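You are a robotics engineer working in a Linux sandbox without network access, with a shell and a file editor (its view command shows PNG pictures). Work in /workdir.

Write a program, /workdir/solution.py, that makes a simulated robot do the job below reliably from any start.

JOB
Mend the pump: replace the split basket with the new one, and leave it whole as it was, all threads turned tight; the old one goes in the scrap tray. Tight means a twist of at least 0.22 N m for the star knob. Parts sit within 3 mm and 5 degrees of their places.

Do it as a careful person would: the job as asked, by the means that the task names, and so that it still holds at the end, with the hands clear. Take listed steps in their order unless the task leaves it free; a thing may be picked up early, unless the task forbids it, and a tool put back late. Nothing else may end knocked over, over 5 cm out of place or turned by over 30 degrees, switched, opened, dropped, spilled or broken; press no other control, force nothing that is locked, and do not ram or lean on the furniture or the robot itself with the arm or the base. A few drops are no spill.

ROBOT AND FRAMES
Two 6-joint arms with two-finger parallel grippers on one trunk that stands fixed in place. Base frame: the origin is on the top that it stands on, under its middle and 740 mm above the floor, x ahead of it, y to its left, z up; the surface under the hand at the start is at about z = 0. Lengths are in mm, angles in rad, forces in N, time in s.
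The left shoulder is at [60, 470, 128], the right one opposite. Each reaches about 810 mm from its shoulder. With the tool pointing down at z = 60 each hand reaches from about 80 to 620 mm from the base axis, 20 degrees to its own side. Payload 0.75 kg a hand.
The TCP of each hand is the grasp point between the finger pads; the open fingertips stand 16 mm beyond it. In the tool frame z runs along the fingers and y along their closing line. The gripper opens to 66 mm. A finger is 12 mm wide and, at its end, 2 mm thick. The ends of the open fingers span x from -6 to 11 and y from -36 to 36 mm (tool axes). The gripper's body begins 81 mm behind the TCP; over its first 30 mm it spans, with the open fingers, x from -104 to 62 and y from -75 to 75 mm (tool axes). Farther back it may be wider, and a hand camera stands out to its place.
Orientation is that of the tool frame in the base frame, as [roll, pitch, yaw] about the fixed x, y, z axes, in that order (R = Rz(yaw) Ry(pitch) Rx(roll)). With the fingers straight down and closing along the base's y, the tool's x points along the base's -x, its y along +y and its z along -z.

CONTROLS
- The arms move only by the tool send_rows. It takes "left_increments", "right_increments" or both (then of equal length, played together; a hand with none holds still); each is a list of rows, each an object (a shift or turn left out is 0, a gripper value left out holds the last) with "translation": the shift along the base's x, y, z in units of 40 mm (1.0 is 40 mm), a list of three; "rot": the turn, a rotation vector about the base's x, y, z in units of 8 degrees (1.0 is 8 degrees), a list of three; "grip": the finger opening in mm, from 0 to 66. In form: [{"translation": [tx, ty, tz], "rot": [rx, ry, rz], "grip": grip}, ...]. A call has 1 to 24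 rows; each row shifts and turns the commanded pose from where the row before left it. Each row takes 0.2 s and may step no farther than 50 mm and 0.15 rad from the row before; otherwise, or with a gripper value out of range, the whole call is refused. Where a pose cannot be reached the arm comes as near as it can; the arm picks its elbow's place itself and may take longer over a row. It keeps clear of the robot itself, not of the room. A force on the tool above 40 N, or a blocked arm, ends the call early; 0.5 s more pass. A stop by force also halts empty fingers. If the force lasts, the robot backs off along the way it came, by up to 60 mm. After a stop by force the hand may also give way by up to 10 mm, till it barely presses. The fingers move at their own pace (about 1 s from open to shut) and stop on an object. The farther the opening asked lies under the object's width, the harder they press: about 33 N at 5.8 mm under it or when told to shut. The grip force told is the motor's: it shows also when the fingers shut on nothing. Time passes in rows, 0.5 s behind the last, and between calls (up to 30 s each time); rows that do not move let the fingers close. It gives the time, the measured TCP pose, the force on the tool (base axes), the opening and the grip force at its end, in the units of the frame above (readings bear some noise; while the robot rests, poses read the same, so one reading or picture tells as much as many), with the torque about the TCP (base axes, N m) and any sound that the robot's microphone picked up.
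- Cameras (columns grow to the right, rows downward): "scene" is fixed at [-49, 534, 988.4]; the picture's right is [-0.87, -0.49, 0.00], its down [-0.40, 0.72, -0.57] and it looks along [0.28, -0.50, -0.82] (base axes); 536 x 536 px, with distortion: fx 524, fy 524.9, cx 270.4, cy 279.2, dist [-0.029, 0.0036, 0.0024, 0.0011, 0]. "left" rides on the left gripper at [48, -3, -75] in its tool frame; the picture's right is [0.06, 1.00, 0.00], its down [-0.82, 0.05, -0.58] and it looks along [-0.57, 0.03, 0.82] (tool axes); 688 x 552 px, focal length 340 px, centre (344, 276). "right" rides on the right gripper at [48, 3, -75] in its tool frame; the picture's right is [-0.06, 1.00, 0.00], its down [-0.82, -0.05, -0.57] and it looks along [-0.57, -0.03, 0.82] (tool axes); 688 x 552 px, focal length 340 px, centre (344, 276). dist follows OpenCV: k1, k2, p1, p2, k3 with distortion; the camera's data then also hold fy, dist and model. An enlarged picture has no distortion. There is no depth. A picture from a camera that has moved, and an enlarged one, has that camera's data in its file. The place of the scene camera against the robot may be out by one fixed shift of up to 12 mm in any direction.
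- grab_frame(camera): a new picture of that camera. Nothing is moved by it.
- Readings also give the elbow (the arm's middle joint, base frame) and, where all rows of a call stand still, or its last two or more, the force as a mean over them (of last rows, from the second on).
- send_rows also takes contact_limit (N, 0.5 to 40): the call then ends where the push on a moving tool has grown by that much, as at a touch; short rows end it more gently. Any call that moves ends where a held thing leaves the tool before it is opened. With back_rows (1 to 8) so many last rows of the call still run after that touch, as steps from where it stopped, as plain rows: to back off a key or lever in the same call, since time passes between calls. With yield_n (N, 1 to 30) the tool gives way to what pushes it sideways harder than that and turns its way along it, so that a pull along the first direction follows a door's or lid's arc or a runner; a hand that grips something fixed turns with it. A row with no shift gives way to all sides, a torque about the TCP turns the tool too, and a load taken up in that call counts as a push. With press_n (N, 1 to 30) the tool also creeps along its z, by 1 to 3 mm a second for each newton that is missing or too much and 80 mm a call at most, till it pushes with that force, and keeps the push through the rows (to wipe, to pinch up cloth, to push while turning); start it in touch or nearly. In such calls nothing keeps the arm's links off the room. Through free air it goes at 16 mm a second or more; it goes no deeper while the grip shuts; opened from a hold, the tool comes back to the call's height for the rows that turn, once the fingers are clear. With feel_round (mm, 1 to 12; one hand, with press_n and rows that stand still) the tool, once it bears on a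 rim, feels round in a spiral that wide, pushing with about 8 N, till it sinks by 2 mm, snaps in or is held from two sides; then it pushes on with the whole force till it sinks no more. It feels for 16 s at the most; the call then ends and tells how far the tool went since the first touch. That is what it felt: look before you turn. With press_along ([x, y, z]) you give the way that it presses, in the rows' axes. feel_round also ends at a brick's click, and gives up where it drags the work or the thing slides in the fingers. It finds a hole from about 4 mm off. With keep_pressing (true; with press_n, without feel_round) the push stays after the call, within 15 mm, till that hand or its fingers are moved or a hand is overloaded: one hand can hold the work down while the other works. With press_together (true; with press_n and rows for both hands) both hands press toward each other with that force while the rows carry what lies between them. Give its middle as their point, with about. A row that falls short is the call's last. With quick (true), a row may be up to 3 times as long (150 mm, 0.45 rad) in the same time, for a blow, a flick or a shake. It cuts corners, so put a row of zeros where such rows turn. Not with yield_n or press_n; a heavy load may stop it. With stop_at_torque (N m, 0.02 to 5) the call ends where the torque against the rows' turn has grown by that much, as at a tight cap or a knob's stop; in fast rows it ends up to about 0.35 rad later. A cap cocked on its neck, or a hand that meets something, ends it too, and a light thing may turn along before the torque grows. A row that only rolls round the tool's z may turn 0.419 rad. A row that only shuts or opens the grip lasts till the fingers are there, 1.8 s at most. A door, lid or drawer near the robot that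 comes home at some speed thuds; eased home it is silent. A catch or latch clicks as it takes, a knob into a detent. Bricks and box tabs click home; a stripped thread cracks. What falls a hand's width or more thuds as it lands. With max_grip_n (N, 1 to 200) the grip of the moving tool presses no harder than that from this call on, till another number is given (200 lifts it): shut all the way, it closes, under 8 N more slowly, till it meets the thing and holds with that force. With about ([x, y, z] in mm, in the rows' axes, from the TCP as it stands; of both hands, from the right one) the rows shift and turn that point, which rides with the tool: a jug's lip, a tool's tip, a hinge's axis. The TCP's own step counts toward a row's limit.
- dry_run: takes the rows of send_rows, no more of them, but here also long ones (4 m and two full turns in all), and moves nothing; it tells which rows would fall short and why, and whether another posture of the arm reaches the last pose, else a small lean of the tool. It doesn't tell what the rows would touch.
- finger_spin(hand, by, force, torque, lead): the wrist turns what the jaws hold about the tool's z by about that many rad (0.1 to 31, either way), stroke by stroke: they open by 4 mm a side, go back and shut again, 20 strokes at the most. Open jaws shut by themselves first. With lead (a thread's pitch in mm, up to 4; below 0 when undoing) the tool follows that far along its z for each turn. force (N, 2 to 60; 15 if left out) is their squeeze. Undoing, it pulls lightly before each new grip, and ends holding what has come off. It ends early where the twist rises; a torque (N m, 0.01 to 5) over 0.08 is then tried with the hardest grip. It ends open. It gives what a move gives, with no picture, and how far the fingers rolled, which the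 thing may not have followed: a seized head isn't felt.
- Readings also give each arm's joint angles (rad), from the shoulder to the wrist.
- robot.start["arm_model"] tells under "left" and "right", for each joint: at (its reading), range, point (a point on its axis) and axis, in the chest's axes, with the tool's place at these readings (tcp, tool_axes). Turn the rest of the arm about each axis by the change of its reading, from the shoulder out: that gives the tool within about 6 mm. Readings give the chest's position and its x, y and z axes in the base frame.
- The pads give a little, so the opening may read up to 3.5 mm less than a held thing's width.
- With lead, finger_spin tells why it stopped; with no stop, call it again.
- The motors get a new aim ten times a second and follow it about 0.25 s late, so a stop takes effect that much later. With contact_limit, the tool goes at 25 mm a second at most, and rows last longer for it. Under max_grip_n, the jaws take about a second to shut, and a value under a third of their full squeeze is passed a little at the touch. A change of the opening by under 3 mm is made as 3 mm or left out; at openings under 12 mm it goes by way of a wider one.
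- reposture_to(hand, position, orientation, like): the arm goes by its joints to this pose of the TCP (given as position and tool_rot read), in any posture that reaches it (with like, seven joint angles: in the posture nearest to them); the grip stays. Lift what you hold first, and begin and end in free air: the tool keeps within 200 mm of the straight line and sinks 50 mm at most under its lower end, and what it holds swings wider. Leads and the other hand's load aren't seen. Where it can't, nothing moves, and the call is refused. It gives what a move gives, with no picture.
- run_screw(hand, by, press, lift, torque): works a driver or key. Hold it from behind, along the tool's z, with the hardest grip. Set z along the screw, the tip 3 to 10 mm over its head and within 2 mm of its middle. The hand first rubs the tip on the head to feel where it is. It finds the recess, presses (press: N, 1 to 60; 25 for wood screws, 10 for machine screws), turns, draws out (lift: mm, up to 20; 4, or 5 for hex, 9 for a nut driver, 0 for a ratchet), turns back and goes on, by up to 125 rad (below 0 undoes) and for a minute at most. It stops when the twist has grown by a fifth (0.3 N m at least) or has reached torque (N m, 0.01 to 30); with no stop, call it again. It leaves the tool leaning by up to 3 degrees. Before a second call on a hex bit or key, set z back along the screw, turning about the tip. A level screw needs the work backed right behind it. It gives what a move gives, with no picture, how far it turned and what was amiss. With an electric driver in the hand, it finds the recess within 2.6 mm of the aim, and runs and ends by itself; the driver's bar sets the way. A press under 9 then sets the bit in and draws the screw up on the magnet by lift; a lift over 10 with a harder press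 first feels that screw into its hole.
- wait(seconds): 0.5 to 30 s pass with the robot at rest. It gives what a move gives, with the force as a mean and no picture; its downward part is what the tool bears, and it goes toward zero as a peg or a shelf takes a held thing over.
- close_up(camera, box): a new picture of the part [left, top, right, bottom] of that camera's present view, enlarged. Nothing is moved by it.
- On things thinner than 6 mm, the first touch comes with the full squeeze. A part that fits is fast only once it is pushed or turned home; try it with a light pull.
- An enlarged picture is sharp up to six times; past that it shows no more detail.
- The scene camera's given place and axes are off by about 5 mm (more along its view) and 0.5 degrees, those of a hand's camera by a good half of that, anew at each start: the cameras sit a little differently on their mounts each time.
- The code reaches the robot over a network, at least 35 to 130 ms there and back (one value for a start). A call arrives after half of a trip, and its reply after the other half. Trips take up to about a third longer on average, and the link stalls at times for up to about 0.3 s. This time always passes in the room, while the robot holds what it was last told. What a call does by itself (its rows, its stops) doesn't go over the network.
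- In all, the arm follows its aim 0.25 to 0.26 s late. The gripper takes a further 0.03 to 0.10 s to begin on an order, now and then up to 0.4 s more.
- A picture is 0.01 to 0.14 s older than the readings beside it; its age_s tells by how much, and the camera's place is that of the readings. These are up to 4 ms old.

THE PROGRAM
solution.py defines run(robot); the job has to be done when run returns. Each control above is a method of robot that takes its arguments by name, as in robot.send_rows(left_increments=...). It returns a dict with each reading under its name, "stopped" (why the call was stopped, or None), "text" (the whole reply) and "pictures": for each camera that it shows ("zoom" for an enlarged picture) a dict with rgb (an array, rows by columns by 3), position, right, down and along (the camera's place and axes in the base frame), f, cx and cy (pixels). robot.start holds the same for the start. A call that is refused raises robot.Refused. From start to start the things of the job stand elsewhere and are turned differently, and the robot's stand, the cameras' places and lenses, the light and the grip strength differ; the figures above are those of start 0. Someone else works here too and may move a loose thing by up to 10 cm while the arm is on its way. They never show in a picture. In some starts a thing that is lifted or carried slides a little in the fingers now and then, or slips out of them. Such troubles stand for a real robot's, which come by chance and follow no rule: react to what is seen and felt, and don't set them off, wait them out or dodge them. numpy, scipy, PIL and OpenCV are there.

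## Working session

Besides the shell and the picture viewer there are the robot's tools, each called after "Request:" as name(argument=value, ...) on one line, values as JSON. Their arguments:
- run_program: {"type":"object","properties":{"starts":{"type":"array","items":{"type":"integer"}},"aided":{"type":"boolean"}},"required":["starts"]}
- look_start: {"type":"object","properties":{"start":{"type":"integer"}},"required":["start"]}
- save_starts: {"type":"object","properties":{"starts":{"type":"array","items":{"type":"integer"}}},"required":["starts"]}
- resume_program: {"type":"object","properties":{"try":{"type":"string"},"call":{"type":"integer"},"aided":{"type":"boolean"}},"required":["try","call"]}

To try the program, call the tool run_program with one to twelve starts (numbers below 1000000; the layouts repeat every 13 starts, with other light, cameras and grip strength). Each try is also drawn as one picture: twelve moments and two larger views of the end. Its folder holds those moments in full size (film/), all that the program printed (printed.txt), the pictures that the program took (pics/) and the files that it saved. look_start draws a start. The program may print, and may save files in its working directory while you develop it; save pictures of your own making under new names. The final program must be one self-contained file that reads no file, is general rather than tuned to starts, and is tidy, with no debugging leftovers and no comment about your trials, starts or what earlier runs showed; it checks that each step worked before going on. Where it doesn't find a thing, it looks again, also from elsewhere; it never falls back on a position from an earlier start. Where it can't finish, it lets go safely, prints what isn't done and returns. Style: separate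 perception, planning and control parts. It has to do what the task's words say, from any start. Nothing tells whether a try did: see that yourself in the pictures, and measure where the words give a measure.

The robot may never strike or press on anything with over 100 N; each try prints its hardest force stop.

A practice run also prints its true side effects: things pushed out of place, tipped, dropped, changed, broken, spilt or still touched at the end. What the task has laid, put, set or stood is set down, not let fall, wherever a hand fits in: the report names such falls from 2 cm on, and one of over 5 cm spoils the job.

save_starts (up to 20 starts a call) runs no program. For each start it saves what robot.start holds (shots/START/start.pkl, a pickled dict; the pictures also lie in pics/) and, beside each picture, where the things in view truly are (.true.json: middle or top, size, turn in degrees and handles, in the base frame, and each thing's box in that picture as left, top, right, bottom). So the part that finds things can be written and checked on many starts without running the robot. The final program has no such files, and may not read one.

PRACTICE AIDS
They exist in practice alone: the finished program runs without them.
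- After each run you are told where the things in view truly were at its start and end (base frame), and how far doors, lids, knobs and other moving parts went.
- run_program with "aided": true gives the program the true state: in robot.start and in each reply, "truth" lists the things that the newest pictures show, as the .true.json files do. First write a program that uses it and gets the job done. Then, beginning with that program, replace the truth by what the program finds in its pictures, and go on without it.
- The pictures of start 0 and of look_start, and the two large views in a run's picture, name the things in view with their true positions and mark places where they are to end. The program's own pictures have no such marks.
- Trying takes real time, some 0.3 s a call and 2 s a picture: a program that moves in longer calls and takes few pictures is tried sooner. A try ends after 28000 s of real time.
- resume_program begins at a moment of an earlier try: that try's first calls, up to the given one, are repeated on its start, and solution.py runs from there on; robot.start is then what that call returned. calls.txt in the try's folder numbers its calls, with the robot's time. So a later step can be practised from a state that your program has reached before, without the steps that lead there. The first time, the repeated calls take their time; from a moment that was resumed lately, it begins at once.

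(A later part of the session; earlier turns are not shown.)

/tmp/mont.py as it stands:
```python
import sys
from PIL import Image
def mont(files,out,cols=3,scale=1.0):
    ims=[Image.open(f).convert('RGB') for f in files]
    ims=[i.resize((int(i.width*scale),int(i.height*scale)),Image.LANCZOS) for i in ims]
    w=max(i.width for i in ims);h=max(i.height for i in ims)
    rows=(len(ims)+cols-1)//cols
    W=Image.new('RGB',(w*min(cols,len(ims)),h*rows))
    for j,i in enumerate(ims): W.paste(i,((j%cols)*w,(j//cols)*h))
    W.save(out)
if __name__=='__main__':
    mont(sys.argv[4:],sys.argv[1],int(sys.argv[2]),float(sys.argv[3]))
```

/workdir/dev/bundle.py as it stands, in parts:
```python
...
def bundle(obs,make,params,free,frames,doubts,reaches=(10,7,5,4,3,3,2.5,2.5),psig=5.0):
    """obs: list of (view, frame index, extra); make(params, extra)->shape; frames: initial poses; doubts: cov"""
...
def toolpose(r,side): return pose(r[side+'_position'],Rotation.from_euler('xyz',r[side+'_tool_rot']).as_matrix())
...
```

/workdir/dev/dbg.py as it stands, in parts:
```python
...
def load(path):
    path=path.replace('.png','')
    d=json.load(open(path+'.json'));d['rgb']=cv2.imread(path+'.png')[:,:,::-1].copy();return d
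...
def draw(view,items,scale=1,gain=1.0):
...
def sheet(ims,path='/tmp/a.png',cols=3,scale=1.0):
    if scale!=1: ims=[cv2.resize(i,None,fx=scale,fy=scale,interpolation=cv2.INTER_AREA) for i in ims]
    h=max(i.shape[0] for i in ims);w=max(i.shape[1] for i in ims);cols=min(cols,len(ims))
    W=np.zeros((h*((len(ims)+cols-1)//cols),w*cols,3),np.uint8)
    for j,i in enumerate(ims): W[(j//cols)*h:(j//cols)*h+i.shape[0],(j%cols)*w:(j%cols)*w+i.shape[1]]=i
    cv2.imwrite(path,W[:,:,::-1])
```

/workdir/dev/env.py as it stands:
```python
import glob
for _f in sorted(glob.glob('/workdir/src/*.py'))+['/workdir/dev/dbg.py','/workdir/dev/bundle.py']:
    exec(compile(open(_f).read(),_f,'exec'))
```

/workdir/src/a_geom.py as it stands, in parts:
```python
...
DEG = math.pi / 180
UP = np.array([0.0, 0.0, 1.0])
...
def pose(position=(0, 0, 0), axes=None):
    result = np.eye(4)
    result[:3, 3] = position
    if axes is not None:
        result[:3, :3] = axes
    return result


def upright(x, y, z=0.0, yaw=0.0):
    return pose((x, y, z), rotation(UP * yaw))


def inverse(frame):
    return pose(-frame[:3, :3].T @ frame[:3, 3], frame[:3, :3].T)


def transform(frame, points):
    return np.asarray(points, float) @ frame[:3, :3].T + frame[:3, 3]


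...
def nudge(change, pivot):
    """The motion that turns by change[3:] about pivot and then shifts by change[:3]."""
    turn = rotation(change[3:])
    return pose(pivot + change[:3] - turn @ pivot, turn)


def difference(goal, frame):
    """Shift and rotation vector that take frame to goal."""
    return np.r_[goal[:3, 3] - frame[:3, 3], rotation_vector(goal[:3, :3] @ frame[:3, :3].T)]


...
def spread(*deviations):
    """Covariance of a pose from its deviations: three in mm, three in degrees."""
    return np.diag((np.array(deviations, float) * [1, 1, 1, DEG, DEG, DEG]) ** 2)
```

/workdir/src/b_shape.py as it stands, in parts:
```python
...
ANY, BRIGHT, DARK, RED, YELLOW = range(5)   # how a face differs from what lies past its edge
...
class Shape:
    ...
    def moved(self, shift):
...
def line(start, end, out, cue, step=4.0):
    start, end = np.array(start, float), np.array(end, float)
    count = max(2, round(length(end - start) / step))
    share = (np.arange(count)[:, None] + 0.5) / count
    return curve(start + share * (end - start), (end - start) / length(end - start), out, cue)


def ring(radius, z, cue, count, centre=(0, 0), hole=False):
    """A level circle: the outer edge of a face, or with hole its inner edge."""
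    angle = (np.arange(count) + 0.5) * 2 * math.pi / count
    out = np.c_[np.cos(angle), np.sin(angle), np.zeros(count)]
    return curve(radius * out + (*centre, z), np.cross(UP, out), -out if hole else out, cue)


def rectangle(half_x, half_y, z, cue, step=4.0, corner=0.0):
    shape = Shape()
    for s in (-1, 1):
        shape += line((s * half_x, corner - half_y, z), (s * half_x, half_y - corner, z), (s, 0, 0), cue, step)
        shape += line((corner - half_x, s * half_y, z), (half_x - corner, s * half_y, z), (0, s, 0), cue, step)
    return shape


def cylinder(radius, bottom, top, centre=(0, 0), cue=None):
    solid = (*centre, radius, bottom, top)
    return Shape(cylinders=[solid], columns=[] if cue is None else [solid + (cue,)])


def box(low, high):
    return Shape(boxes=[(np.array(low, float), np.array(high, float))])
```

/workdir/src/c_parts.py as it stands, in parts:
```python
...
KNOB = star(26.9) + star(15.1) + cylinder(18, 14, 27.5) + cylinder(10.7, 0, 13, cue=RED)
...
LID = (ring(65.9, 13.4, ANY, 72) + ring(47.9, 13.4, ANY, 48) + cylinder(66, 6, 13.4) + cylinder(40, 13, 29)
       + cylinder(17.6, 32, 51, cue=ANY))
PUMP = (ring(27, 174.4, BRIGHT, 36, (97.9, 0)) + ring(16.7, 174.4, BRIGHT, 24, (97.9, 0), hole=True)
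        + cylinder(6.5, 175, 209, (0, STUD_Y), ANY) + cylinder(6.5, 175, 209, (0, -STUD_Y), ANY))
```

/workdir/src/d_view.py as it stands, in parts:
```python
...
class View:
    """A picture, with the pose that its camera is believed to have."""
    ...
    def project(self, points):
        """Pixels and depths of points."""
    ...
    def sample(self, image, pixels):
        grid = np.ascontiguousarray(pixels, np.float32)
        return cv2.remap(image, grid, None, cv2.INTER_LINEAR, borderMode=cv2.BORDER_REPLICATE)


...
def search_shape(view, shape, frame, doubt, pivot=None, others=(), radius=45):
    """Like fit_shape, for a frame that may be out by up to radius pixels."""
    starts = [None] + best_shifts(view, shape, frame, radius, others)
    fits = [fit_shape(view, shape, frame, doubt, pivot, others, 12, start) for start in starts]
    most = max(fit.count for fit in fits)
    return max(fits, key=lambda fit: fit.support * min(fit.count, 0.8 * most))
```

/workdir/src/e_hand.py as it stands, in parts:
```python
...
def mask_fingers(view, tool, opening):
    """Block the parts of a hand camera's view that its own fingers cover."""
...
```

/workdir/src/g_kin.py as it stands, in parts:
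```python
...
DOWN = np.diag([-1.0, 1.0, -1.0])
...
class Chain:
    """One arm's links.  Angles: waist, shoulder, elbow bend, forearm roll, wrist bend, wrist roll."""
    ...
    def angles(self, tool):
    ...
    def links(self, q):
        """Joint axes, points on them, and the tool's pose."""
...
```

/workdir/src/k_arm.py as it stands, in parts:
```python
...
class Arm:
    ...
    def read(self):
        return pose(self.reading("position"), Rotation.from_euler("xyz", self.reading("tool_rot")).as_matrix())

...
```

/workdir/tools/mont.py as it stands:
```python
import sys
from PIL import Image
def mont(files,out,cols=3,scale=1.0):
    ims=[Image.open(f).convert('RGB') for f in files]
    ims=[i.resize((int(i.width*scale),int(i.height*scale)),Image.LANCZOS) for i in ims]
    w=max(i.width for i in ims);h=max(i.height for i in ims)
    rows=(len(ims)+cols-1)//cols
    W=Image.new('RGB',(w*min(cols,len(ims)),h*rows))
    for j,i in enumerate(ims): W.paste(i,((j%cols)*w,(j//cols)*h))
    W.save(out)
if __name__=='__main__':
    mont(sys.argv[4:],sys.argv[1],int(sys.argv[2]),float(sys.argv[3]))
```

View /tmp/a.png

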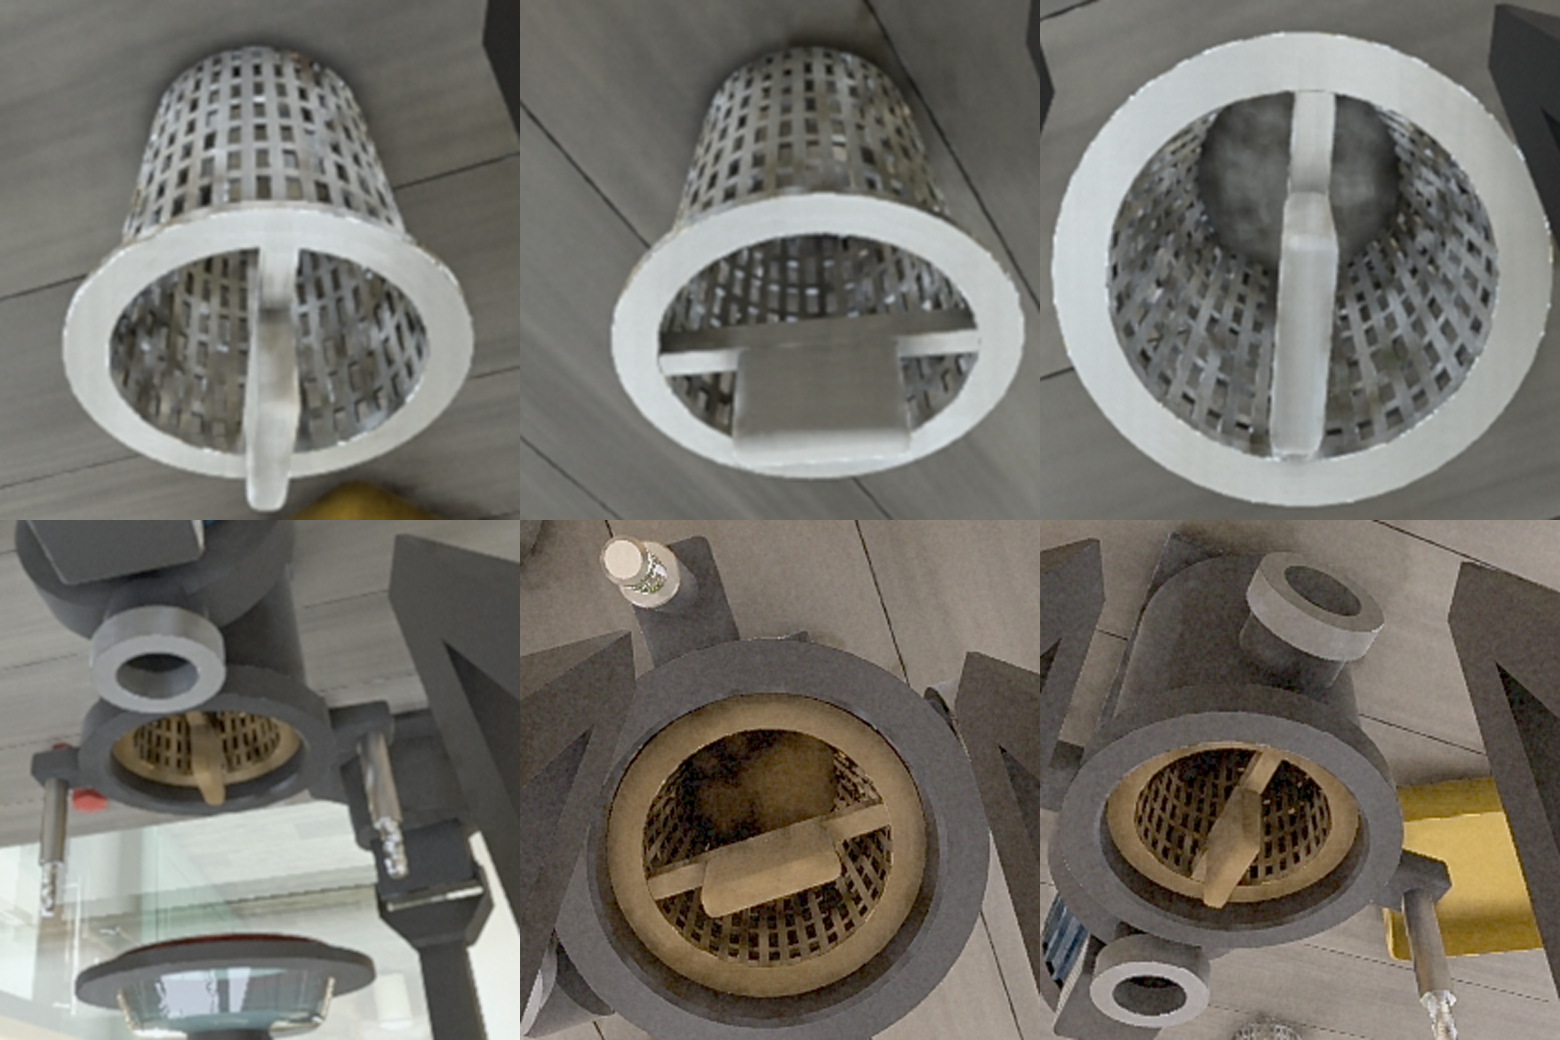

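```bash
cd /workdir; cat > /tmp/ld.py <<'EOF'
exec(open('/workdir/dev/env.py').read())
def shots(run):
    S=pickle.load(open(run+'/shots.pkl','rb'));ps=[p for p in sorted(glob.glob(run+'/pics/*.png')) if not os.path.basename(p).startswith('000')]
    V=[]
    for s,p in zip(S,ps):
        v=View(load(p),s[3]@s[4]);mask_fingers(v,s[3],s[5]);V.append(v)
    return S,V
EOF
python - <<'EOF'
exec(open('/tmp/ld.py').read())
S,V=shots('/workdir/runs/012_start1')
def basket(p,extra=None):
    zf=p['zf'];sh=ring(p['Ro'],zf,BRIGHT,60)+ring(p['Ri'],zf,BRIGHT,48,hole=True)
    sh+=rectangle(p['hl'],p['ht'],p['zt'],ANY,3,2)+box((-p['hl'],-p['ht'],zf-3),(p['hl'],p['ht'],p['zt']))
    for s in(-1,1):
        for t in(-1,1):
            sh+=line((s*23,t*p['hc'],p['zc']),(s*37,t*p['hc'],p['zc']),(0,t,0),BRIGHT,2.5)
    sh+=ring(p['rb'],0,ANY,48)+cylinder(p['rb'],0,zf-1)+cylinder(40,zf-20,zf-1)
    return sh
P=dict(Ro=51,Ri=40,zf=103,hl=20,ht=3.5,zt=127,hc=3,zc=103,rb=36)
N=upright(367,-331,0,-114*DEG);fr=[]
for i in range(2,7):
    f=search_shape(V[i],basket(P),N,spread(8,8,8,2,2,3),radius=45);fr.append(f.frame);print(i,f.support,difference(f.frame,N)*[1,1,1,57,57,57])
P,fr,ch,st=bundle([(V[i],i-2,0) for i in range(2,7)],basket,P,['Ri','zf','hl','ht','zt','hc','zc','rb'],fr,[spread(3,3,3,1,1,1)]*5,reaches=(5,4,3,3,2.5,2.5))
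print(st);print([difference(f,N)*[1,1,1,57,57,57] for f in fr])
ims=[draw(V[i],[(basket(P),fr[i-2])],2)[400:940,420:960] for i in range(3,6)]
F=upright(183,100,0,-92*DEG)
def pot(p,extra=None):
    sh=PUMP+ring(p['Po'],p['zp'],ANY,72)+ring(p['Pi'],p['zp'],ANY,60,hole=True)+ring(p['Ri'],p['zf'],ANY,48,hole=True)
    for s in(-1,1): sh+=ring(p['rt'],p['zt'],ANY,12,(0,84*s))+ring(p['rs'],p['zs'],ANY,16,(0,84*s))+cylinder(4,209,p['zt'],(0,84*s))
    return sh
Q=dict(Po=66,Pi=53,zp=164,Ri=40,zf=156,rt=3.5,zt=233,rs=6.5,zs=209)
ids=[30,33,34,35,36,37]
Q,fr,ch,st=bundle([(V[i],k,0) for k,i in enumerate(ids)],pot,Q,list(Q),[S[i][6] for i in ids],[spread(1,1,1,.3,.3,.3)]*6,reaches=(8,6,5,4,3,3,2.5,2.5))
print(st)
ims+=[draw(V[i],[(pot(Q),fr[ids.index(i)])],2,1.6)[y:y+540,x:x+540] for i,x,y in((30,480,400),(37,420,280),(33,450,400))]
sheet(ims)
EOF
```

```text
2 0.7403314917127072 [ 0.23 -2.58 -2.22 -0.68  0.12  1.26]
3 0.7183908045977011 [-0.75 -0.49 -4.01 -1.09  0.08 -0.83]
4 0.7611111111111111 [ 1.42  0.2  -0.54 -0.89 -0.41  1.  ]
5 0.7371428571428571 [ 2.6  -1.33 -2.82 -1.35 -0.98  2.49]
6 0.8074534161490683 [ 2.26  1.23 -2.29 -0.63 -0.42 -1.55]
Ri=39.69(0.05) zf=104.35(0.63) hl=19.73(0.23) ht=4.63(0.05) zt=130.00(0.67) hc=4.09(0.07) zc=103.58(0.64) rb=36.04(0.27)
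[(176, np.float64(0.9034090909090909)), (174, np.float64(0.8563218390804598)), (176, np.float64(0.8806818181818182)), (174, np.float64(0.8620689655172413)), (160, np.float64(0.86875))]
[array([ 0.55, -2.88, -3.54, -0.87, -0.15,  1.05]), array([-0.21,  0.09, -5.55, -0.82, -0.22, -0.4 ]), array([ 2.25, -0.13, -2.15, -1.02, -0.77,  0.9 ]), array([ 2.12, -1.17, -3.77, -1.17, -0.76,  1.12]), array([ 3.03,  0.92, -3.46, -0.77, -0.93,  0.58])]
Po=67.04(0.08) Pi=51.17(0.07) zp=164.78(0.14) Ri=39.72(0.06) zf=152.32(0.16) rt=3.06(0.06) zt=233.62(0.17) rs=6.49(0.07) zs=208.66(0.17)
[(347, np.float64(0.8011527377521613)), (293, np.float64(0.9044368600682594)), (255, np.float64(0.8117647058823529)), (270, np.float64(0.825925925925926)), (262, np.float64(0.9694656488549618)), (221, np.float64(0.9457013574660633))]
```

View /tmp/a.png

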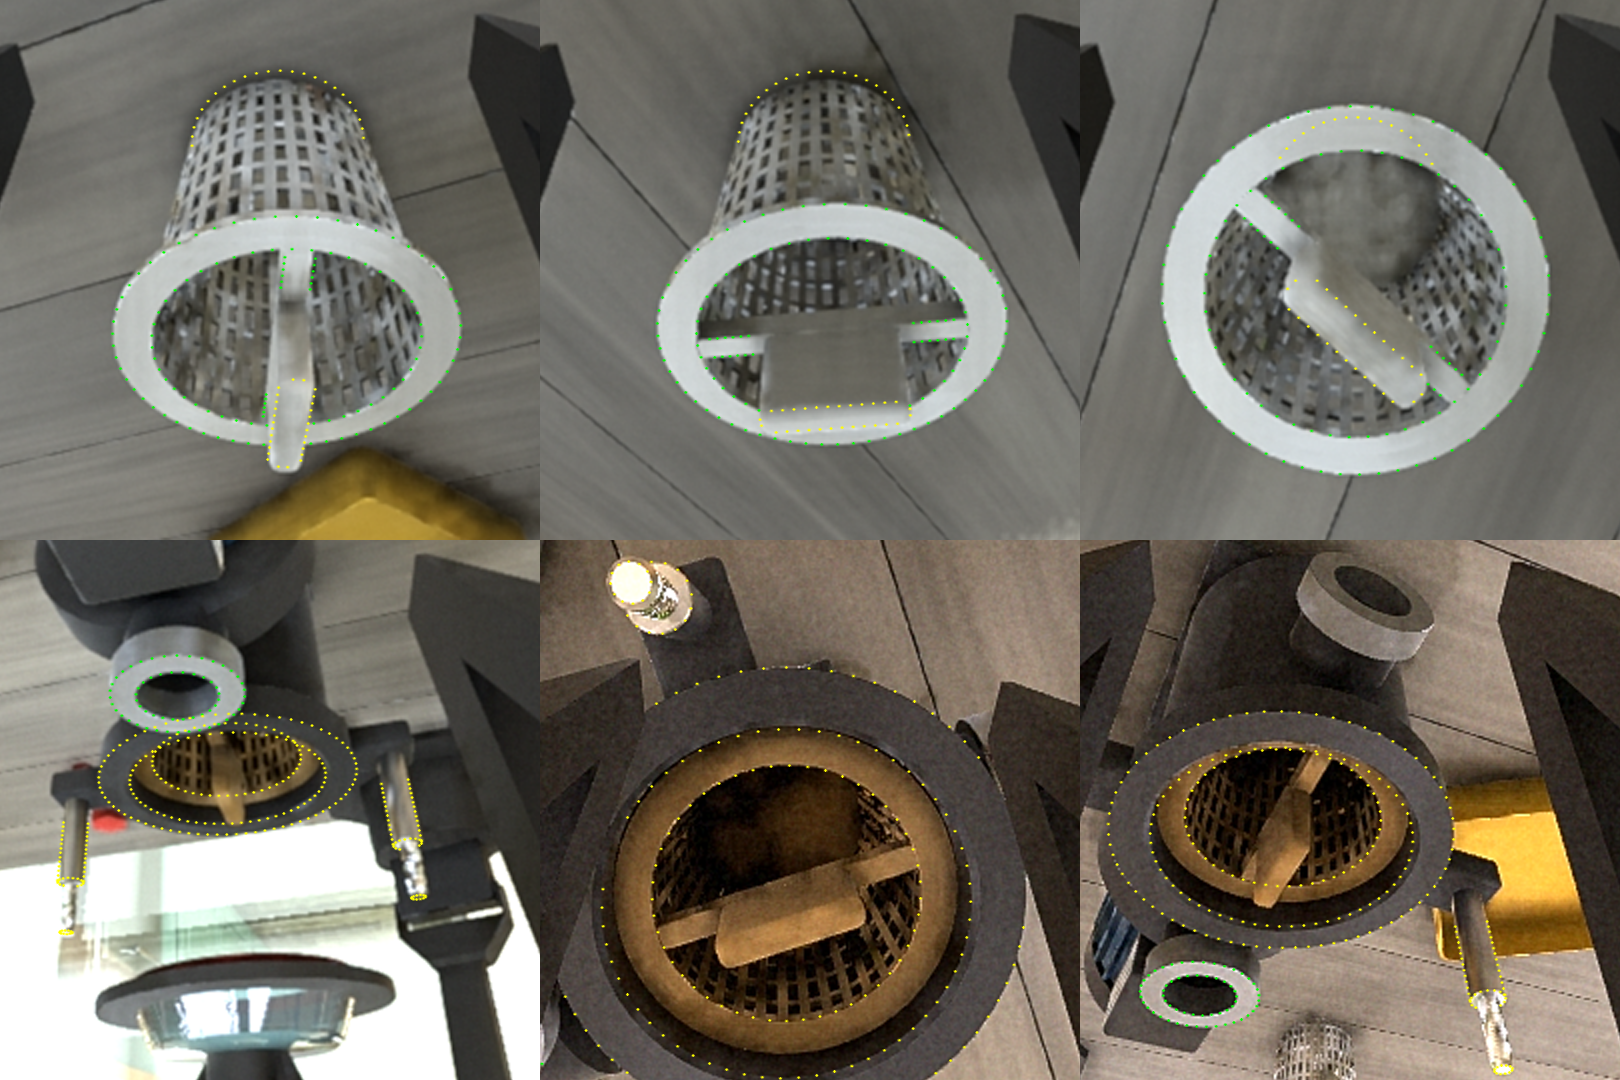

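```bash
cd /workdir; python - <<'EOF'
exec(open('/tmp/ld.py').read())
S,V=shots('/workdir/runs/012_start1')
def rect(v,F,z,half=100,s=2.6,g=1.8,c=(0,0)):
    n=int(2*half*s);u=(np.arange(n)+.5)/s-half
    X,Y=np.meshgrid(u+c[0],-u+c[1]);P=transform(F,np.stack([X,Y,0*X+z],-1))
    im=v.sample(v.rgb,v.project(P)[0]);return (255*(im/255.)**(1/g)).astype(np.uint8)
ims=[]
for i in(36,37):
    im=rect(V[i],S[i][6],165,75,3.5)
    for r in(50,55,67):
        for a in np.arange(0,6.28,.2):cv2.circle(im,(int(262+r*3.5*np.cos(a)),int(262+r*3.5*np.sin(a))),1,(255,255,0),-1)
    ims.append(im)
def bar(p,extra=None):
    sh=rectangle(p['hl'],p['hw'],14,ANY,5)+box((-100,-13,0),(100,13,14))
    for s in(-1,1): sh+=ring(p['rh'],14,BRIGHT,16,(s*p['xh'],0),hole=True)
    return sh
P=dict(hl=100,hw=13,rh=5,xh=84)
B=upright(222,329,0,-1*DEG);ids=[23,22,21];fr=[]
f=search_shape(V[23],bar(P),B,spread(3,3,3,1,1,2),radius=20);fr=[f.frame];print(f.support)
for i in(22,21):
    g=S[i][3]@pose((2.5,0,19),DOWN);f=search_shape(V[i],bar(P),g,spread(2,1,2,1,1,1),radius=14);fr.append(f.frame);print(f.support,inverse(S[i][3])@f.frame)
P,fr,ch,st=bundle([(V[i],k,0) for k,i in enumerate(ids)],bar,P,['rh','hw'],fr,[spread(2,2,2,1,1,1)]*3,reaches=(5,4,3,3,2.5,2.5));print(st)
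ims.append(draw(V[21],[(bar(P),fr[2])],2,1.3)[400:925,420:945])
im=cv2.resize(V[30].rgb[400:470,265:445],None,fx=2.9,fy=2.9,interpolation=cv2.INTER_CUBIC);ims.append((255*(im/255.)**(1/1.6)).astype(np.uint8))
g=S[29][3]@pose((2.5,0,49),DOWN);f=search_shape(V[29],LID,g,spread(2,2,2,1.5,1.5,.1),radius=14);print(f.support,f.count,inverse(S[29][3])@f.frame)
ims.append(draw(V[29],[(LID,f.frame)],1,1.8)[:525,100:625])
g=S[9][3]@pose((0,0,26),DOWN);best=None
for y in range(0,60,10):
    f=search_shape(V[9],KNOB,g@upright(0,0,0,y*DEG),spread(2,2,2,1.5,1.5,8),radius=12)
    if best is None or f.support>best.support:best=f
print(best.support,best.count,inverse(S[9][3])@best.frame)
ims.append(draw(V[9],[(KNOB,best.frame)],3,1.5)[400:925,780:1305])
sheet(ims)
EOF
```

```text
1.0
1.0 [[-1.   -0.    0.    1.55]
 [-0.    1.    0.    0.13]
 [-0.    0.   -1.   19.53]
 [ 0.    0.    0.    1.  ]]
0.958904109589041 [[-1.    0.   -0.    0.87]
 [ 0.    1.    0.    0.03]
 [ 0.    0.   -1.   19.54]
 [ 0.    0.    0.    1.  ]]
rh=4.76(0.09) hw=12.98(0.09)
[(84, np.float64(1.0)), (74, np.float64(1.0)), (73, np.float64(0.9726027397260274))]
0.6716417910447762 67 [[-1.    0.   -0.01  2.71]
 [-0.    1.    0.01  0.48]
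 [ 0.01  0.01 -1.   47.97]
 [ 0.    0.    0.    1.  ]]
0.8833333333333333 60 [[-1.   -0.09 -0.    0.03]
 [-0.09  1.    0.   -0.1 ]
 [ 0.    0.   -1.   25.42]
 [ 0.    0.    0.    1.  ]]
```

View /tmp/a.png

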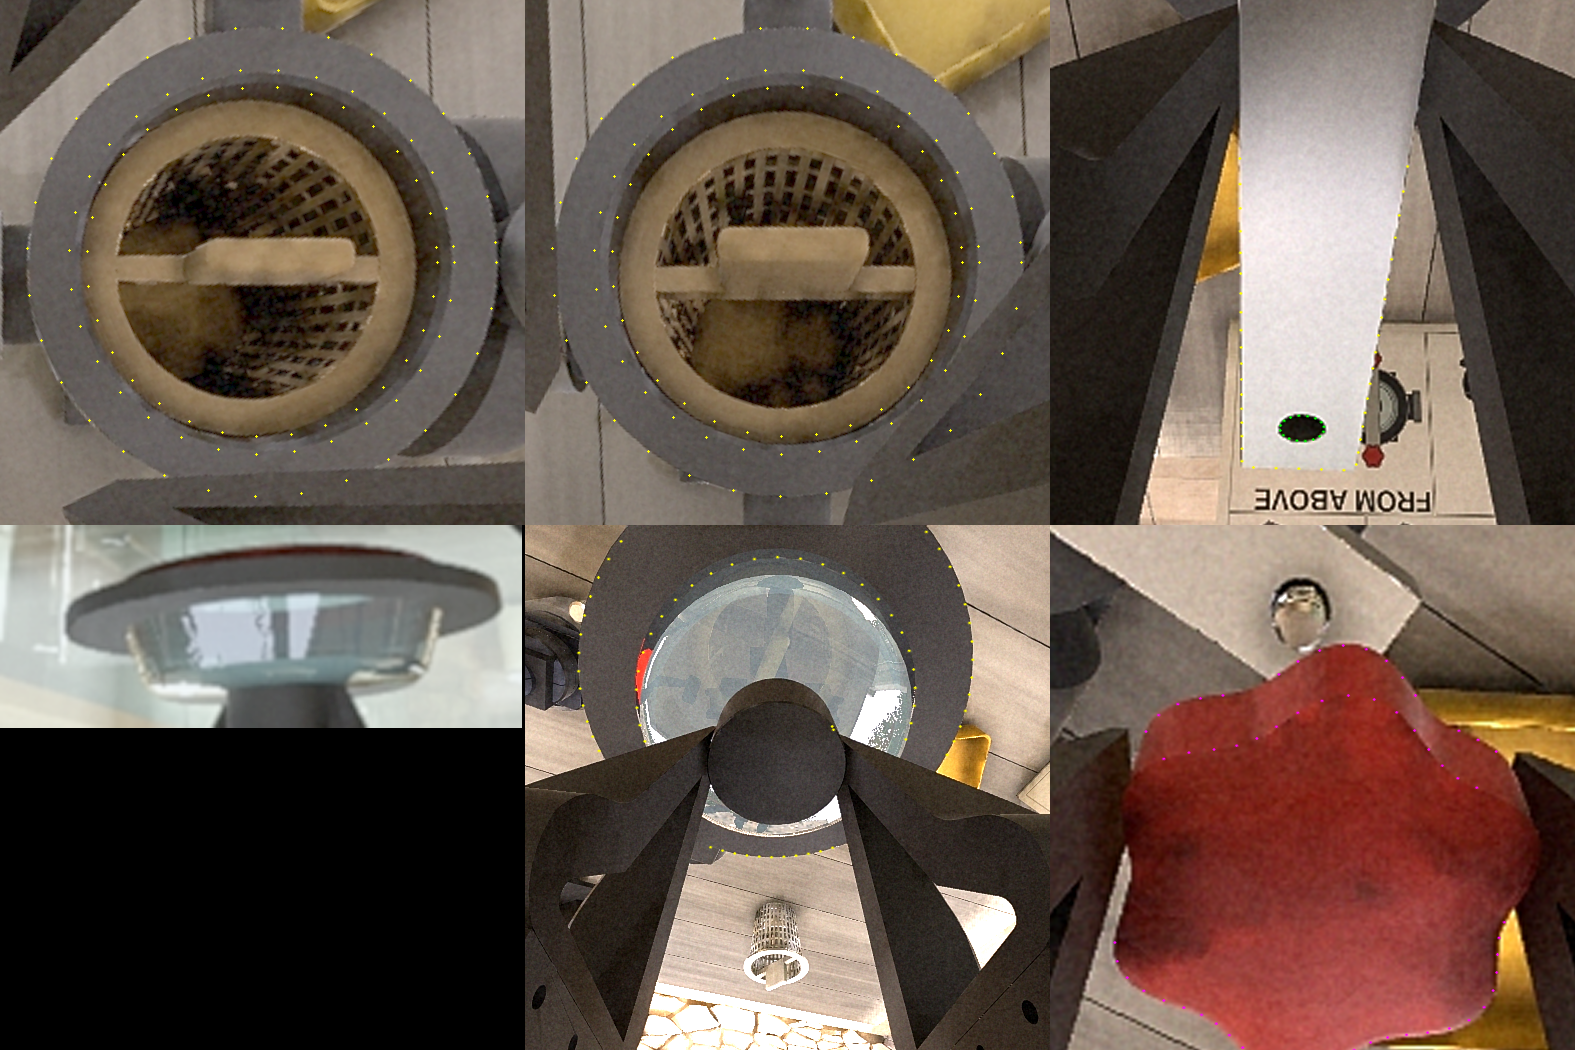

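```bash
cd /workdir
cp /tmp/ld.py dev/ld.py
python - <<'EOF'
import json,glob
for s in range(13):
    f=glob.glob(f'/workdir/shots/{s}/pics/*scene.true.json') or glob.glob(f'/workdir/shots/{s}/*scene*.true.json')
    T=json.load(open(f[0]))
    T=T if isinstance(T,list) else T.get('things',T)
    print(s,[(t['name'],t.get('centre',t.get('top')),t.get('yaw'))+((t['size'],) if s==0 else ()) for t in T if t['name'] not in('star knob','clamp bar','strainer lid','split basket','pool pump','scrap tray')])
EOF
ls shots/0 shots/0/pics; python tools/mont.py /tmp/a.png 4 0.75 $(for s in 0 1 2 3 4 5 6 7 8 9 10 11; do ls shots/$s/pics/*scene.png; done)
```

```text
shots/0:
pics
start.pkl

shots/0/pics:
000_left.json
000_left.png
000_left.true.json
000_right.json
000_right.png
000_right.true.json
000_scene.json
000_scene.png
000_scene.true.jsonTraceback (most recent call last):
  File "<stdin>", line 6, in <module>
KeyError: 'size'
```

View /tmp/a.png

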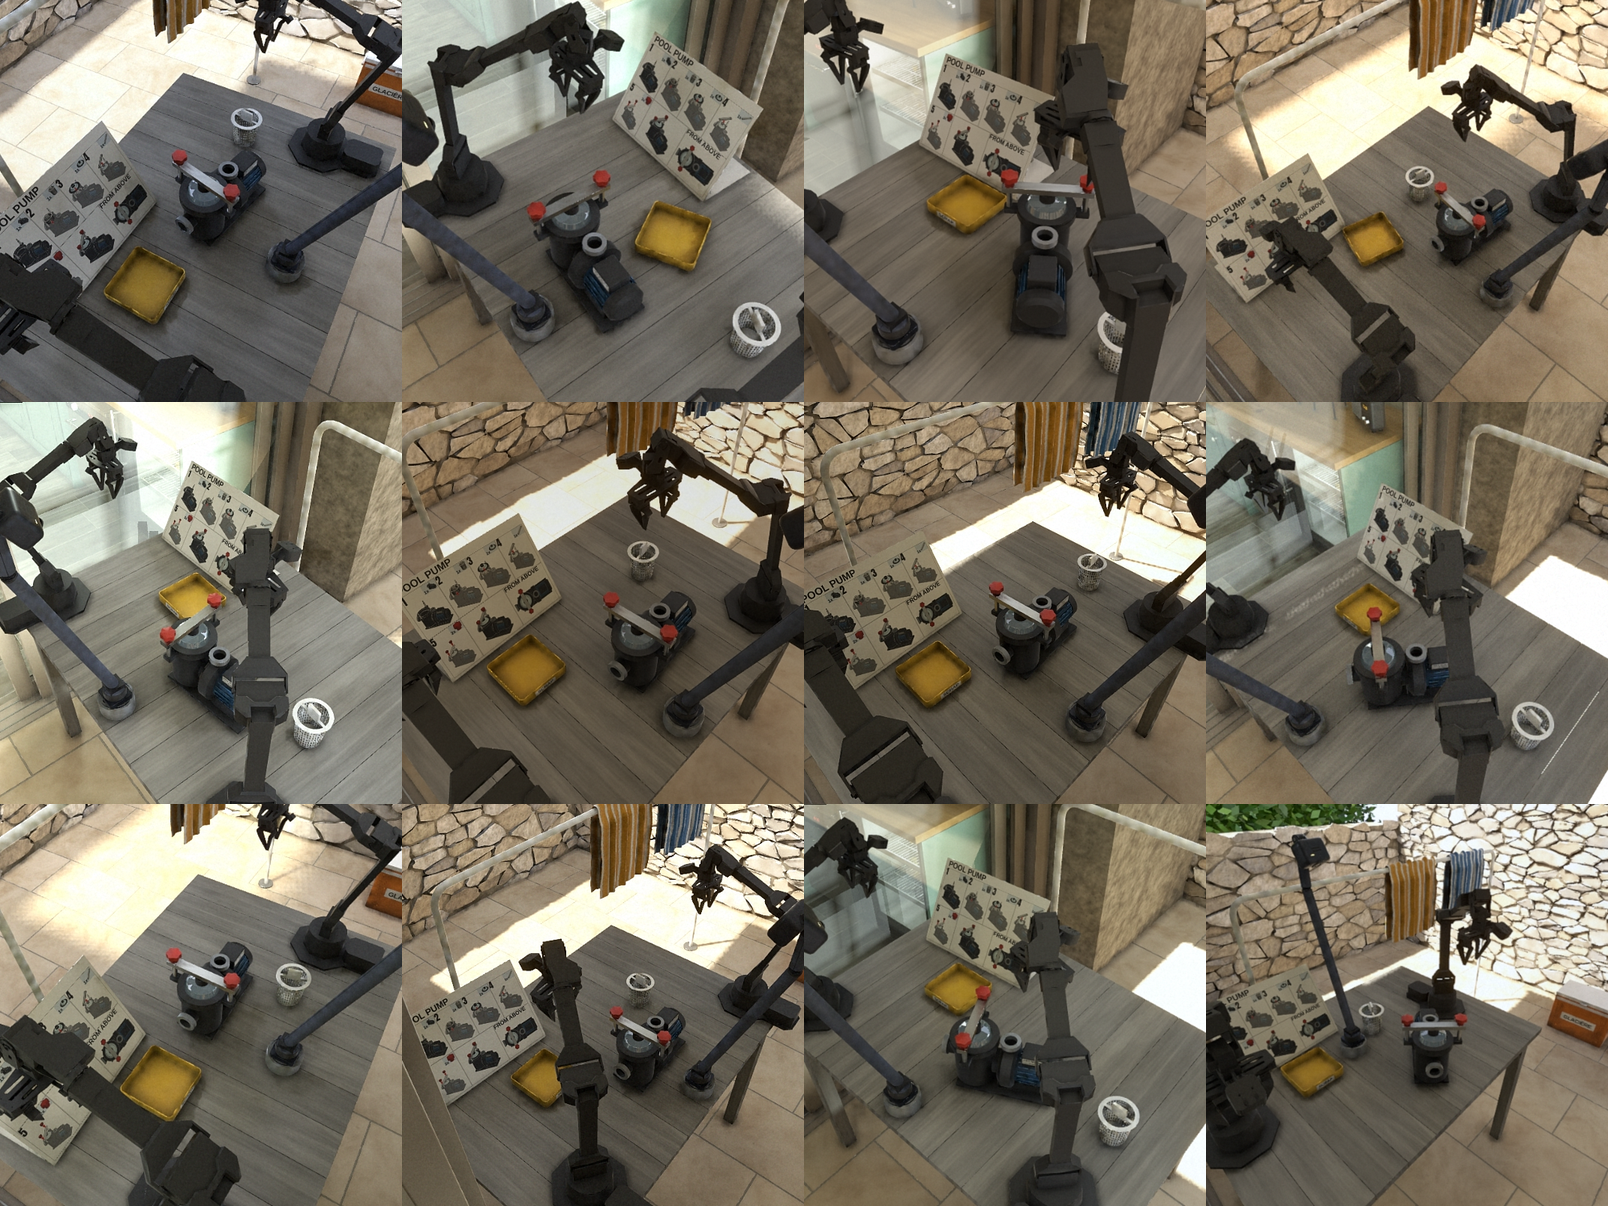

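```bash
cd /workdir; python - <<'EOF'
import json,glob,pickle
for s in range(13):
    T=json.load(open(f'/workdir/shots/{s}/pics/000_scene.true.json'))
    T=T if isinstance(T,list) else T.get('things',T)
    if s==0:
        for t in T: print(t)
    S=pickle.load(open(f'/workdir/shots/{s}/start.pkl','rb'))
    print(s,[(t['name'],t.get('centre',t.get('top')),t.get('yaw')) for t in T if t['name'] not in('star knob','clamp bar','strainer lid','split basket','pool pump','scrap tray')],[round(v) for v in S['pictures']['scene']['position']],[[round(v) for v in S[k+'_position']] for k in('left','right')])
EOF
```

```text
{'name': 'pool pump', 'centre': [240.0, -79.0, 117.0], 'size': [324.0, 192.0, 233.0], 'yaw': -102.0, 'tilt': 0, 'foot_top_z': [0.0, 233.0], 'box': [233, 200, 355, 329]}
{'name': 'new basket', 'centre': [305.0, -381.0, 64.0], 'size': [102.0, 102.0, 127.0], 'yaw': -6.0, 'tilt': 0, 'foot_top_z': [0.0, 127.0], 'box': [308, 144, 350, 196]}
{'name': 'strainer lid', 'centre': [255.0, -8.0, 184.0], 'size': [132.0, 132.0, 51.0], 'yaw': -102.0, 'tilt': 0, 'foot_top_z': [158.0, 209.0], 'box': [239, 229, 303, 285]}
{'name': 'clamp bar', 'centre': [255.0, -8.0, 216.0], 'size': [200.0, 26.0, 14.0], 'yaw': -12.0, 'tilt': 0, 'foot_top_z': [209.0, 223.0], 'box': [230, 215, 319, 276]}
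{'name': 'star knob', 'centre': [173.0, 10.0, 237.0], 'size': [40.0, 40.0, 29.0], 'yaw': -102.0, 'tilt': 0, 'foot_top_z': [223.0, 252.0], 'box': [298, 245, 320, 267]}
{'name': 'star knob', 'centre': [337.0, -25.0, 237.0], 'size': [40.0, 40.0, 29.0], 'yaw': -102.0, 'tilt': 0, 'foot_top_z': [223.0, 252.0], 'box': [229, 200, 250, 221]}
{'name': 'split basket', 'centre': [255.0, -8.0, 117.0], 'size': [102.0, 102.0, 127.0], 'yaw': -102.0, 'tilt': 0, 'foot_top_z': [53.0, 180.0], 'box': [249, 243, 293, 275]}
{'name': 'scrap tray', 'top': [300.0, 235.0, 4.0], 'size': [154.0, 154.0], 'yaw': -90.0}
{'name': 'garden sliding door', 'centre': [467.0, 813.0, 394.0], 'handles': [[-195.0, 871.0, 290.0]], 'moves': 'slides', 'axis': [1.0, 0.0, 0.0], 'now': 1250.0, 'shut_open': [0.0, 1250.0]}
{'name': 'scrap tray', 'centre': [300.0, 235.0, 18.0], 'size': [160.0, 160.0, 35.0], 'yaw': -90.0, 'tilt': 0, 'foot_top_z': [0.0, 35.0], 'box': [138, 328, 247, 432]}
{'name': 'leaflet', 'centre': [529.0, 191.0, 133.0], 'size': [420.0, 193.0, 265.0], 'yaw': -92.0, 'tilt': 0, 'foot_top_z': [0.0, 265.0], 'box': [-12, 160, 210, 403]}
0 [('new basket', [305.0, -381.0, 64.0], -6.0), ('garden sliding door', [467.0, 813.0, 394.0], None), ('leaflet', [529.0, 191.0, 133.0], -92.0)] [-49, 534, 988] [[300, 470, 326], [300, -470, 326]]
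1 [('new basket', [367.0, -331.0, 64.0], -114.0)] [-182, -523, 1091] [[281, 217, 379], [301, -470, 326]]
2 [('new basket', [264.0, -365.0, 64.0], 88.0), ('garden sliding door', [567.0, 763.0, 394.0], None), ('leaflet', [612.0, 310.0, 133.0], -91.0)] [-261, -526, 849] [[300, 470, 326], [294, -199, 378]]
3 [('new basket', [459.0, -138.0, 64.0], 78.0), ('leaflet', [644.0, 360.0, 133.0], -91.0)] [-291, 727, 1354] [[300, 470, 326], [303, -185, 378]]
4 [('new basket', [341.0, -390.0, 64.0], -94.0), ('garden sliding door', [567.0, 763.0, 394.0], None), ('leaflet', [617.0, 316.0, 133.0], -88.0)] [-325, -795, 1233] [[300, 470, 326], [280, -219, 378]]
5 [('new basket', [431.0, -334.0, 64.0], -77.0), ('garden sliding door', [567.0, 763.0, 394.0], None)] [-225, 497, 1018] [[300, 470, 326], [294, -196, 379]]
6 [('new basket', [339.0, -468.0, 64.0], -84.0), ('garden sliding door', [567.0, 763.0, 394.0], None)] [-237, 511, 926] [[300, 470, 326], [301, -470, 326]]
7 [('new basket', [382.0, -446.0, 64.0], 80.0), ('garden sliding door', [567.0, 763.0, 394.0], None)] [-143, -523, 1012] [[300, 470, 326], [289, -205, 378]]
8 [('new basket', [76.0, -212.0, 64.0], 17.0), ('leaflet', [463.0, 339.0, 133.0], -87.0), ('garden sliding door', [417.0, 813.0, 394.0], None)] [-84, 592, 1037] [[300, 470, 326], [301, -470, 326]]
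9 [('new basket', [383.0, -212.0, 64.0], -4.0)] [-332, 899, 1242] [[309, 282, 379], [301, -470, 326]]
10 [('new basket', [296.0, -483.0, 64.0], -90.0), ('garden sliding door', [567.0, 763.0, 394.0], None), ('leaflet', [624.0, 262.0, 133.0], -86.0)] [-431, -739, 1230] [[300, 470, 326], [265, -235, 378]]
11 [('new basket', [-44.0, 135.0, 64.0], -27.0)] [795, -554, 823] [[289, 304, 379], [300, -470, 327]]
12 [('new basket', [376.0, -27.0, 64.0], 12.0)] [-278, -720, 869] [[294, 333, 379], [301, -470, 327]]
```

```bash
cd /workdir; cat > dev/sysid.py <<'EOF'
exec(open('/workdir/dev/env.py').read())
def trace(run,side):
    """per send_rows call: q before, aims (rows x 6), q after"""
    L=pickle.load(open(run+'/log.pkl','rb'));st=pickle.load(open('/workdir/shots/1/start.pkl','rb'));C=Chain(st,side)
    aim=None;q=None;out=[]
    for i,(n,k,r,_,_) in enumerate(L):
        if n=='reposture_to' and k['hand']==side: aim=pose(k['position'],Rotation.from_euler('xyz',k['orientation']).as_matrix())
        if side+'_position' not in r: continue
        q1=C.angles(toolpose(r,side))
        if n=='send_rows' and side+'_increments' in k and aim is not None:
            A=[C.angles(aim)]
            for row in k[side+'_increments']:
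                s=np.r_[np.array(row.get('translation',[0,0,0]))*40,np.array(row.get('rot',[0,0,0]))*8*DEG];aim=nudge(s,aim[:3,3])@aim;A.append(C.angles(aim))
            out.append((i+1,q,np.array(A),q1,r[side+'_force'],r[side+'_finger_force'],r['t']))
            if r['stopped']:aim=None
        q=q1
    return C,out
def gravity(C,q):
    axes,points,tool=C.links(q)
    m=[(points[1]+points[2])/2,(points[2]+points[3])/2,(points[3]+tool[:3,3])/2];car=[[],m,m[1:],m[2:],m[2:],[]]
    return np.array([sum(np.cross(x-p,-UP)@a for x in ms) for a,p,ms in zip(axes,points,car)])
EOF
python - <<'EOF'
exec(open('/workdir/dev/sysid.py').read())
np.set_printoptions(precision=1)
C,T=trace('/workdir/runs/012_start1','left')
for j in (1,2):
    print('joint',j,' call: moved(mrad) dir  q-leadaim  grav')
    rows=[]
    for i,q0,A,q1,F,ff,t in T:
        if len(A)<4 or ff>1 : continue
        lead=A[-2,j]-A[-1,j]
        if abs(lead)<1e-4 or abs(A[-2,j]-A[-3,j])>1e-5:continue
        rows.append((int(np.sign(lead)),i,round((q1[j]-q0[j])*1e3,1),round((q1[j]-A[-2,j])*1e3,1),round(gravity(C,q1)[j])))
    for d in(1,-1): print(d,' '.join(f'{r[1]}:{r[2]:.0f}/{r[3]}/{r[4]}' for r in rows if r[0]==d))
for j in (0,3,4,5):
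    rows=[]
    for i,q0,A,q1,F,ff,t in T:
        if len(A)<4 or ff>1 : continue
        lead=A[-2,j]-A[-1,j]
        if abs(lead)<1e-4 or abs(A[-2,j]-A[-3,j])>1e-5:continue
        rows.append((int(np.sign(lead)),abs(q1[j]-q0[j])*1e3,(q1[j]-A[-2,j])*1e3))
    rows=np.array(rows)
    for d in(1,-1):
        for lo,hi in((0,.3),(.3,10),(10,1e4)):
            m=(rows[:,0]==d)&(rows[:,1]>=lo)&(rows[:,1]<hi)
            if m.sum():print(j,d,lo,m.sum(),rows[m,2].mean().round(1),rows[m,2].std().round(1),end=' | ')
    print()
EOF
```

```text
joint 1  call: moved(mrad) dir  q-leadaim  grav
1 21:534/-5.4/779 23:9/-0.8/783 31:0/4.7/762 32:3/1.9/765 35:4/0.2/766 36:1/-0.6/767 39:4/0.7/769 72:-88/-11.5/571 74:57/-3.8/633 81:-0/7.9/623 84:0/4.0/621 85:-1/-0.2/621 88:0/-5.4/620 89:9/-1.6/626 100:6/3.6/628 123:-99/-4.8/519 124:279/4.1/716 128:-3/0.4/608 131:114/-0.5/678 154:-21/-6.6/251 155:618/-2.0/715 159:-18/1.1/605 161:183/-32.7/679 166:-0/-15.0/681 167:6/-12.0/684 193:-61/-49.1/392 194:-173/-25.2/285 196:334/-2.5/541 198:0/13.6/540 200:238/-14.0/674
-1 3:-327/22.6/368 25:-34/39.6/778 26:-9/41.4/772 27:-3/43.1/770 28:-8/37.1/765 42:-0/27.4/770 45:0/28.5/770 46:-1/28.8/769 70:-88/37.6/607 78:-10/37.8/635 79:-10/38.6/628 80:-7/35.2/623 92:-1/25.2/625 103:-1/28.8/626 121:-90/33.8/556 126:-204/33.9/573 133:-8/36.1/681 134:-7/36.2/675 135:-4/34.7/673 152:-205/25.4/257 157:-192/39.0/580 163:-60/21.2/692 165:-18/14.6/682 168:-0/14.6/682 169:0/15.8/682 170:0/17.3/681 191:-135/9.8/439 202:13/28.9/699
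joint 2  call: moved(mrad) dir  q-leadaim  grav
1 3:565/-2.3/412 25:224/-4.2/447 26:12/0.9/448 36:2/3.2/448 46:7/-0.4/446 76:-2/2.9/440 78:188/-1.2/451 79:3/-2.7/451 80:4/-0.6/452 126:275/4.3/422 128:81/0.2/459 133:198/-3.9/453 134:4/-0.6/452 157:249/-9.3/421 159:107/-6.0/460 163:264/56.9/455 165:144/37.9/458 202:69/39.6/423
-1 21:-536/28.0/431 23:-20/14.0/429 27:-2/11.9/448 31:-4/14.0/448 32:-2/13.8/448 35:-5/12.7/447 39:-5/14.5/447 42:1/17.5/447 45:-9/9.1/446 49:-3/14.6/446 52:0/18.6/446 70:-62/14.9/392 72:-820/25.3/422 74:87/21.0/441 81:-1/10.5/451 84:-2/11.3/451 85:0/12.5/452 88:-1/16.6/452 89:-6/13.8/451 95:-4/11.8/451 100:-6/9.6/451 103:0/13.9/451 121:-65/15.7/387 123:-816/16.6/425 124:-135/9.4/416 131:-250/7.0/444 135:-2/10.9/453 152:-135/21.1/406 154:-860/19.4/416 155:-420/18.3/416 161:-391/77.8/400 166:0/59.9/458 167:-9/62.2/456 168:-1/65.8/455 169:-5/64.8/454 191:-158/73.1/425 193:-653/102.5/425 194:393/72.2/449 196:-182/50.1/452 198:0/34.9/450 200:-410/57.3/408
0 1 0 4 -2.4 1.4 | 0 1 0.3 6 -3.7 4.1 | 0 1 10 6 -1.3 10.8 | 0 -1 0 4 4.3 3.2 | 0 -1 0.3 7 4.6 3.3 | 0 -1 10 10 3.1 8.8 | 
3 1 0 3 -7.0 4.5 | 3 1 0.3 11 -8.1 9.4 | 3 1 10 5 -10.4 9.3 | 3 -1 0.3 21 0.5 5.1 | 3 -1 10 5 4.3 34.9 | 
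4 1 0 1 -5.5 0.0 | 4 1 0.3 16 -9.6 24.3 | 4 1 10 18 -48.0 42.9 | 4 -1 0.3 9 2.5 1.8 | 4 -1 10 15 -24.8 40.1 | 
5 1 0 1 -6.9 0.0 | 5 1 0.3 13 -8.5 27.3 | 5 1 10 25 -42.3 49.7 | 5 -1 0.3 11 -5.4 30.7 | 5 -1 10 7 -43.2 55.3 | 
```

```bash
cd /workdir; python - <<'EOF'
exec(open('/workdir/dev/sysid.py').read())
C,T=trace('/workdir/runs/012_start1','left')
L=pickle.load(open('/workdir/runs/012_start1/log.pkl','rb'))
print(C.low,C.high)
for i,q0,A,q1,F,ff,t in T:
    if i in(157,159,161,163,191,193):
        print(i,len(A),A[-1],q1,'max',A.max(0),[l for l in L[i-1][2]['text'].split('\n') if not l.startswith(('left','right','t:','chest'))])
print(L[160][2].keys())
print(np.array(L[160][2]['left_joint angles']))
EOF
```

```text
[-3.05 -1.62 -0.16 -3.05 -1.83 -3.05] [3.05 1.42 2.91 3.05 2.2  3.05]
157 10 [-1.48  0.18  1.21 -0.02  1.96 -0.02] [-1.47  0.21  1.21 -0.01  1.97 -0.01] max [-1.08  0.39  1.21 -0.01  2.02  0.  ] []
159 18 [-1.33  0.18  1.31  0.14  1.52 -1.14] [-1.34  0.19  1.31  0.15  1.53 -1.14] max [-1.33  0.19  1.32  0.15  1.96 -0.02] []
161 17 [-1.26  0.39  0.85 -0.02  2.28 -0.02] [-1.25  0.37  0.92 -0.03  2.19 -0.13] max [-1.25  0.41  1.31  0.14  2.29 -0.02] []
163 8 [-1.27  0.31  1.12 -0.01  1.67 -0.  ] [-1.26  0.31  1.18 -0.01  1.58 -0.1 ] max [-1.26  0.39  1.13 -0.    2.28 -0.  ] []
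191 7 [0.26 0.02 1.84 0.01 1.26 0.35] [ 0.25  0.02  1.91 -0.02  1.18  0.25] max [0.26 0.16 2.03 0.01 1.26 0.36] []
193 13 [ 0.26 -0.01  1.16  0.01  1.98  0.35] [ 0.25 -0.04  1.26 -0.01  1.89  0.23] max [0.26 0.02 1.84 0.02 1.98 0.35] []
dict_keys(['stopped', 'text', 't', 'left_position', 'left_tool_rot', 'left_force', 'left_torque', 'left_gripper_width', 'left_finger_force', 'left_joint angles', 'left_elbow', 'left hand out of reach, approached as far as the arm can', 'right_position', 'right_tool_rot', 'right_force', 'right_torque', 'right_gripper_width', 'right_finger_force', 'right_joint angles', 'right_elbow', "left joints allow a turn about the tool's z of", 'chest position', 'chest axes', 'truth', 'pictures'])
[1.25 0.18 0.   1.12 0.02 2.19 0.13]
```

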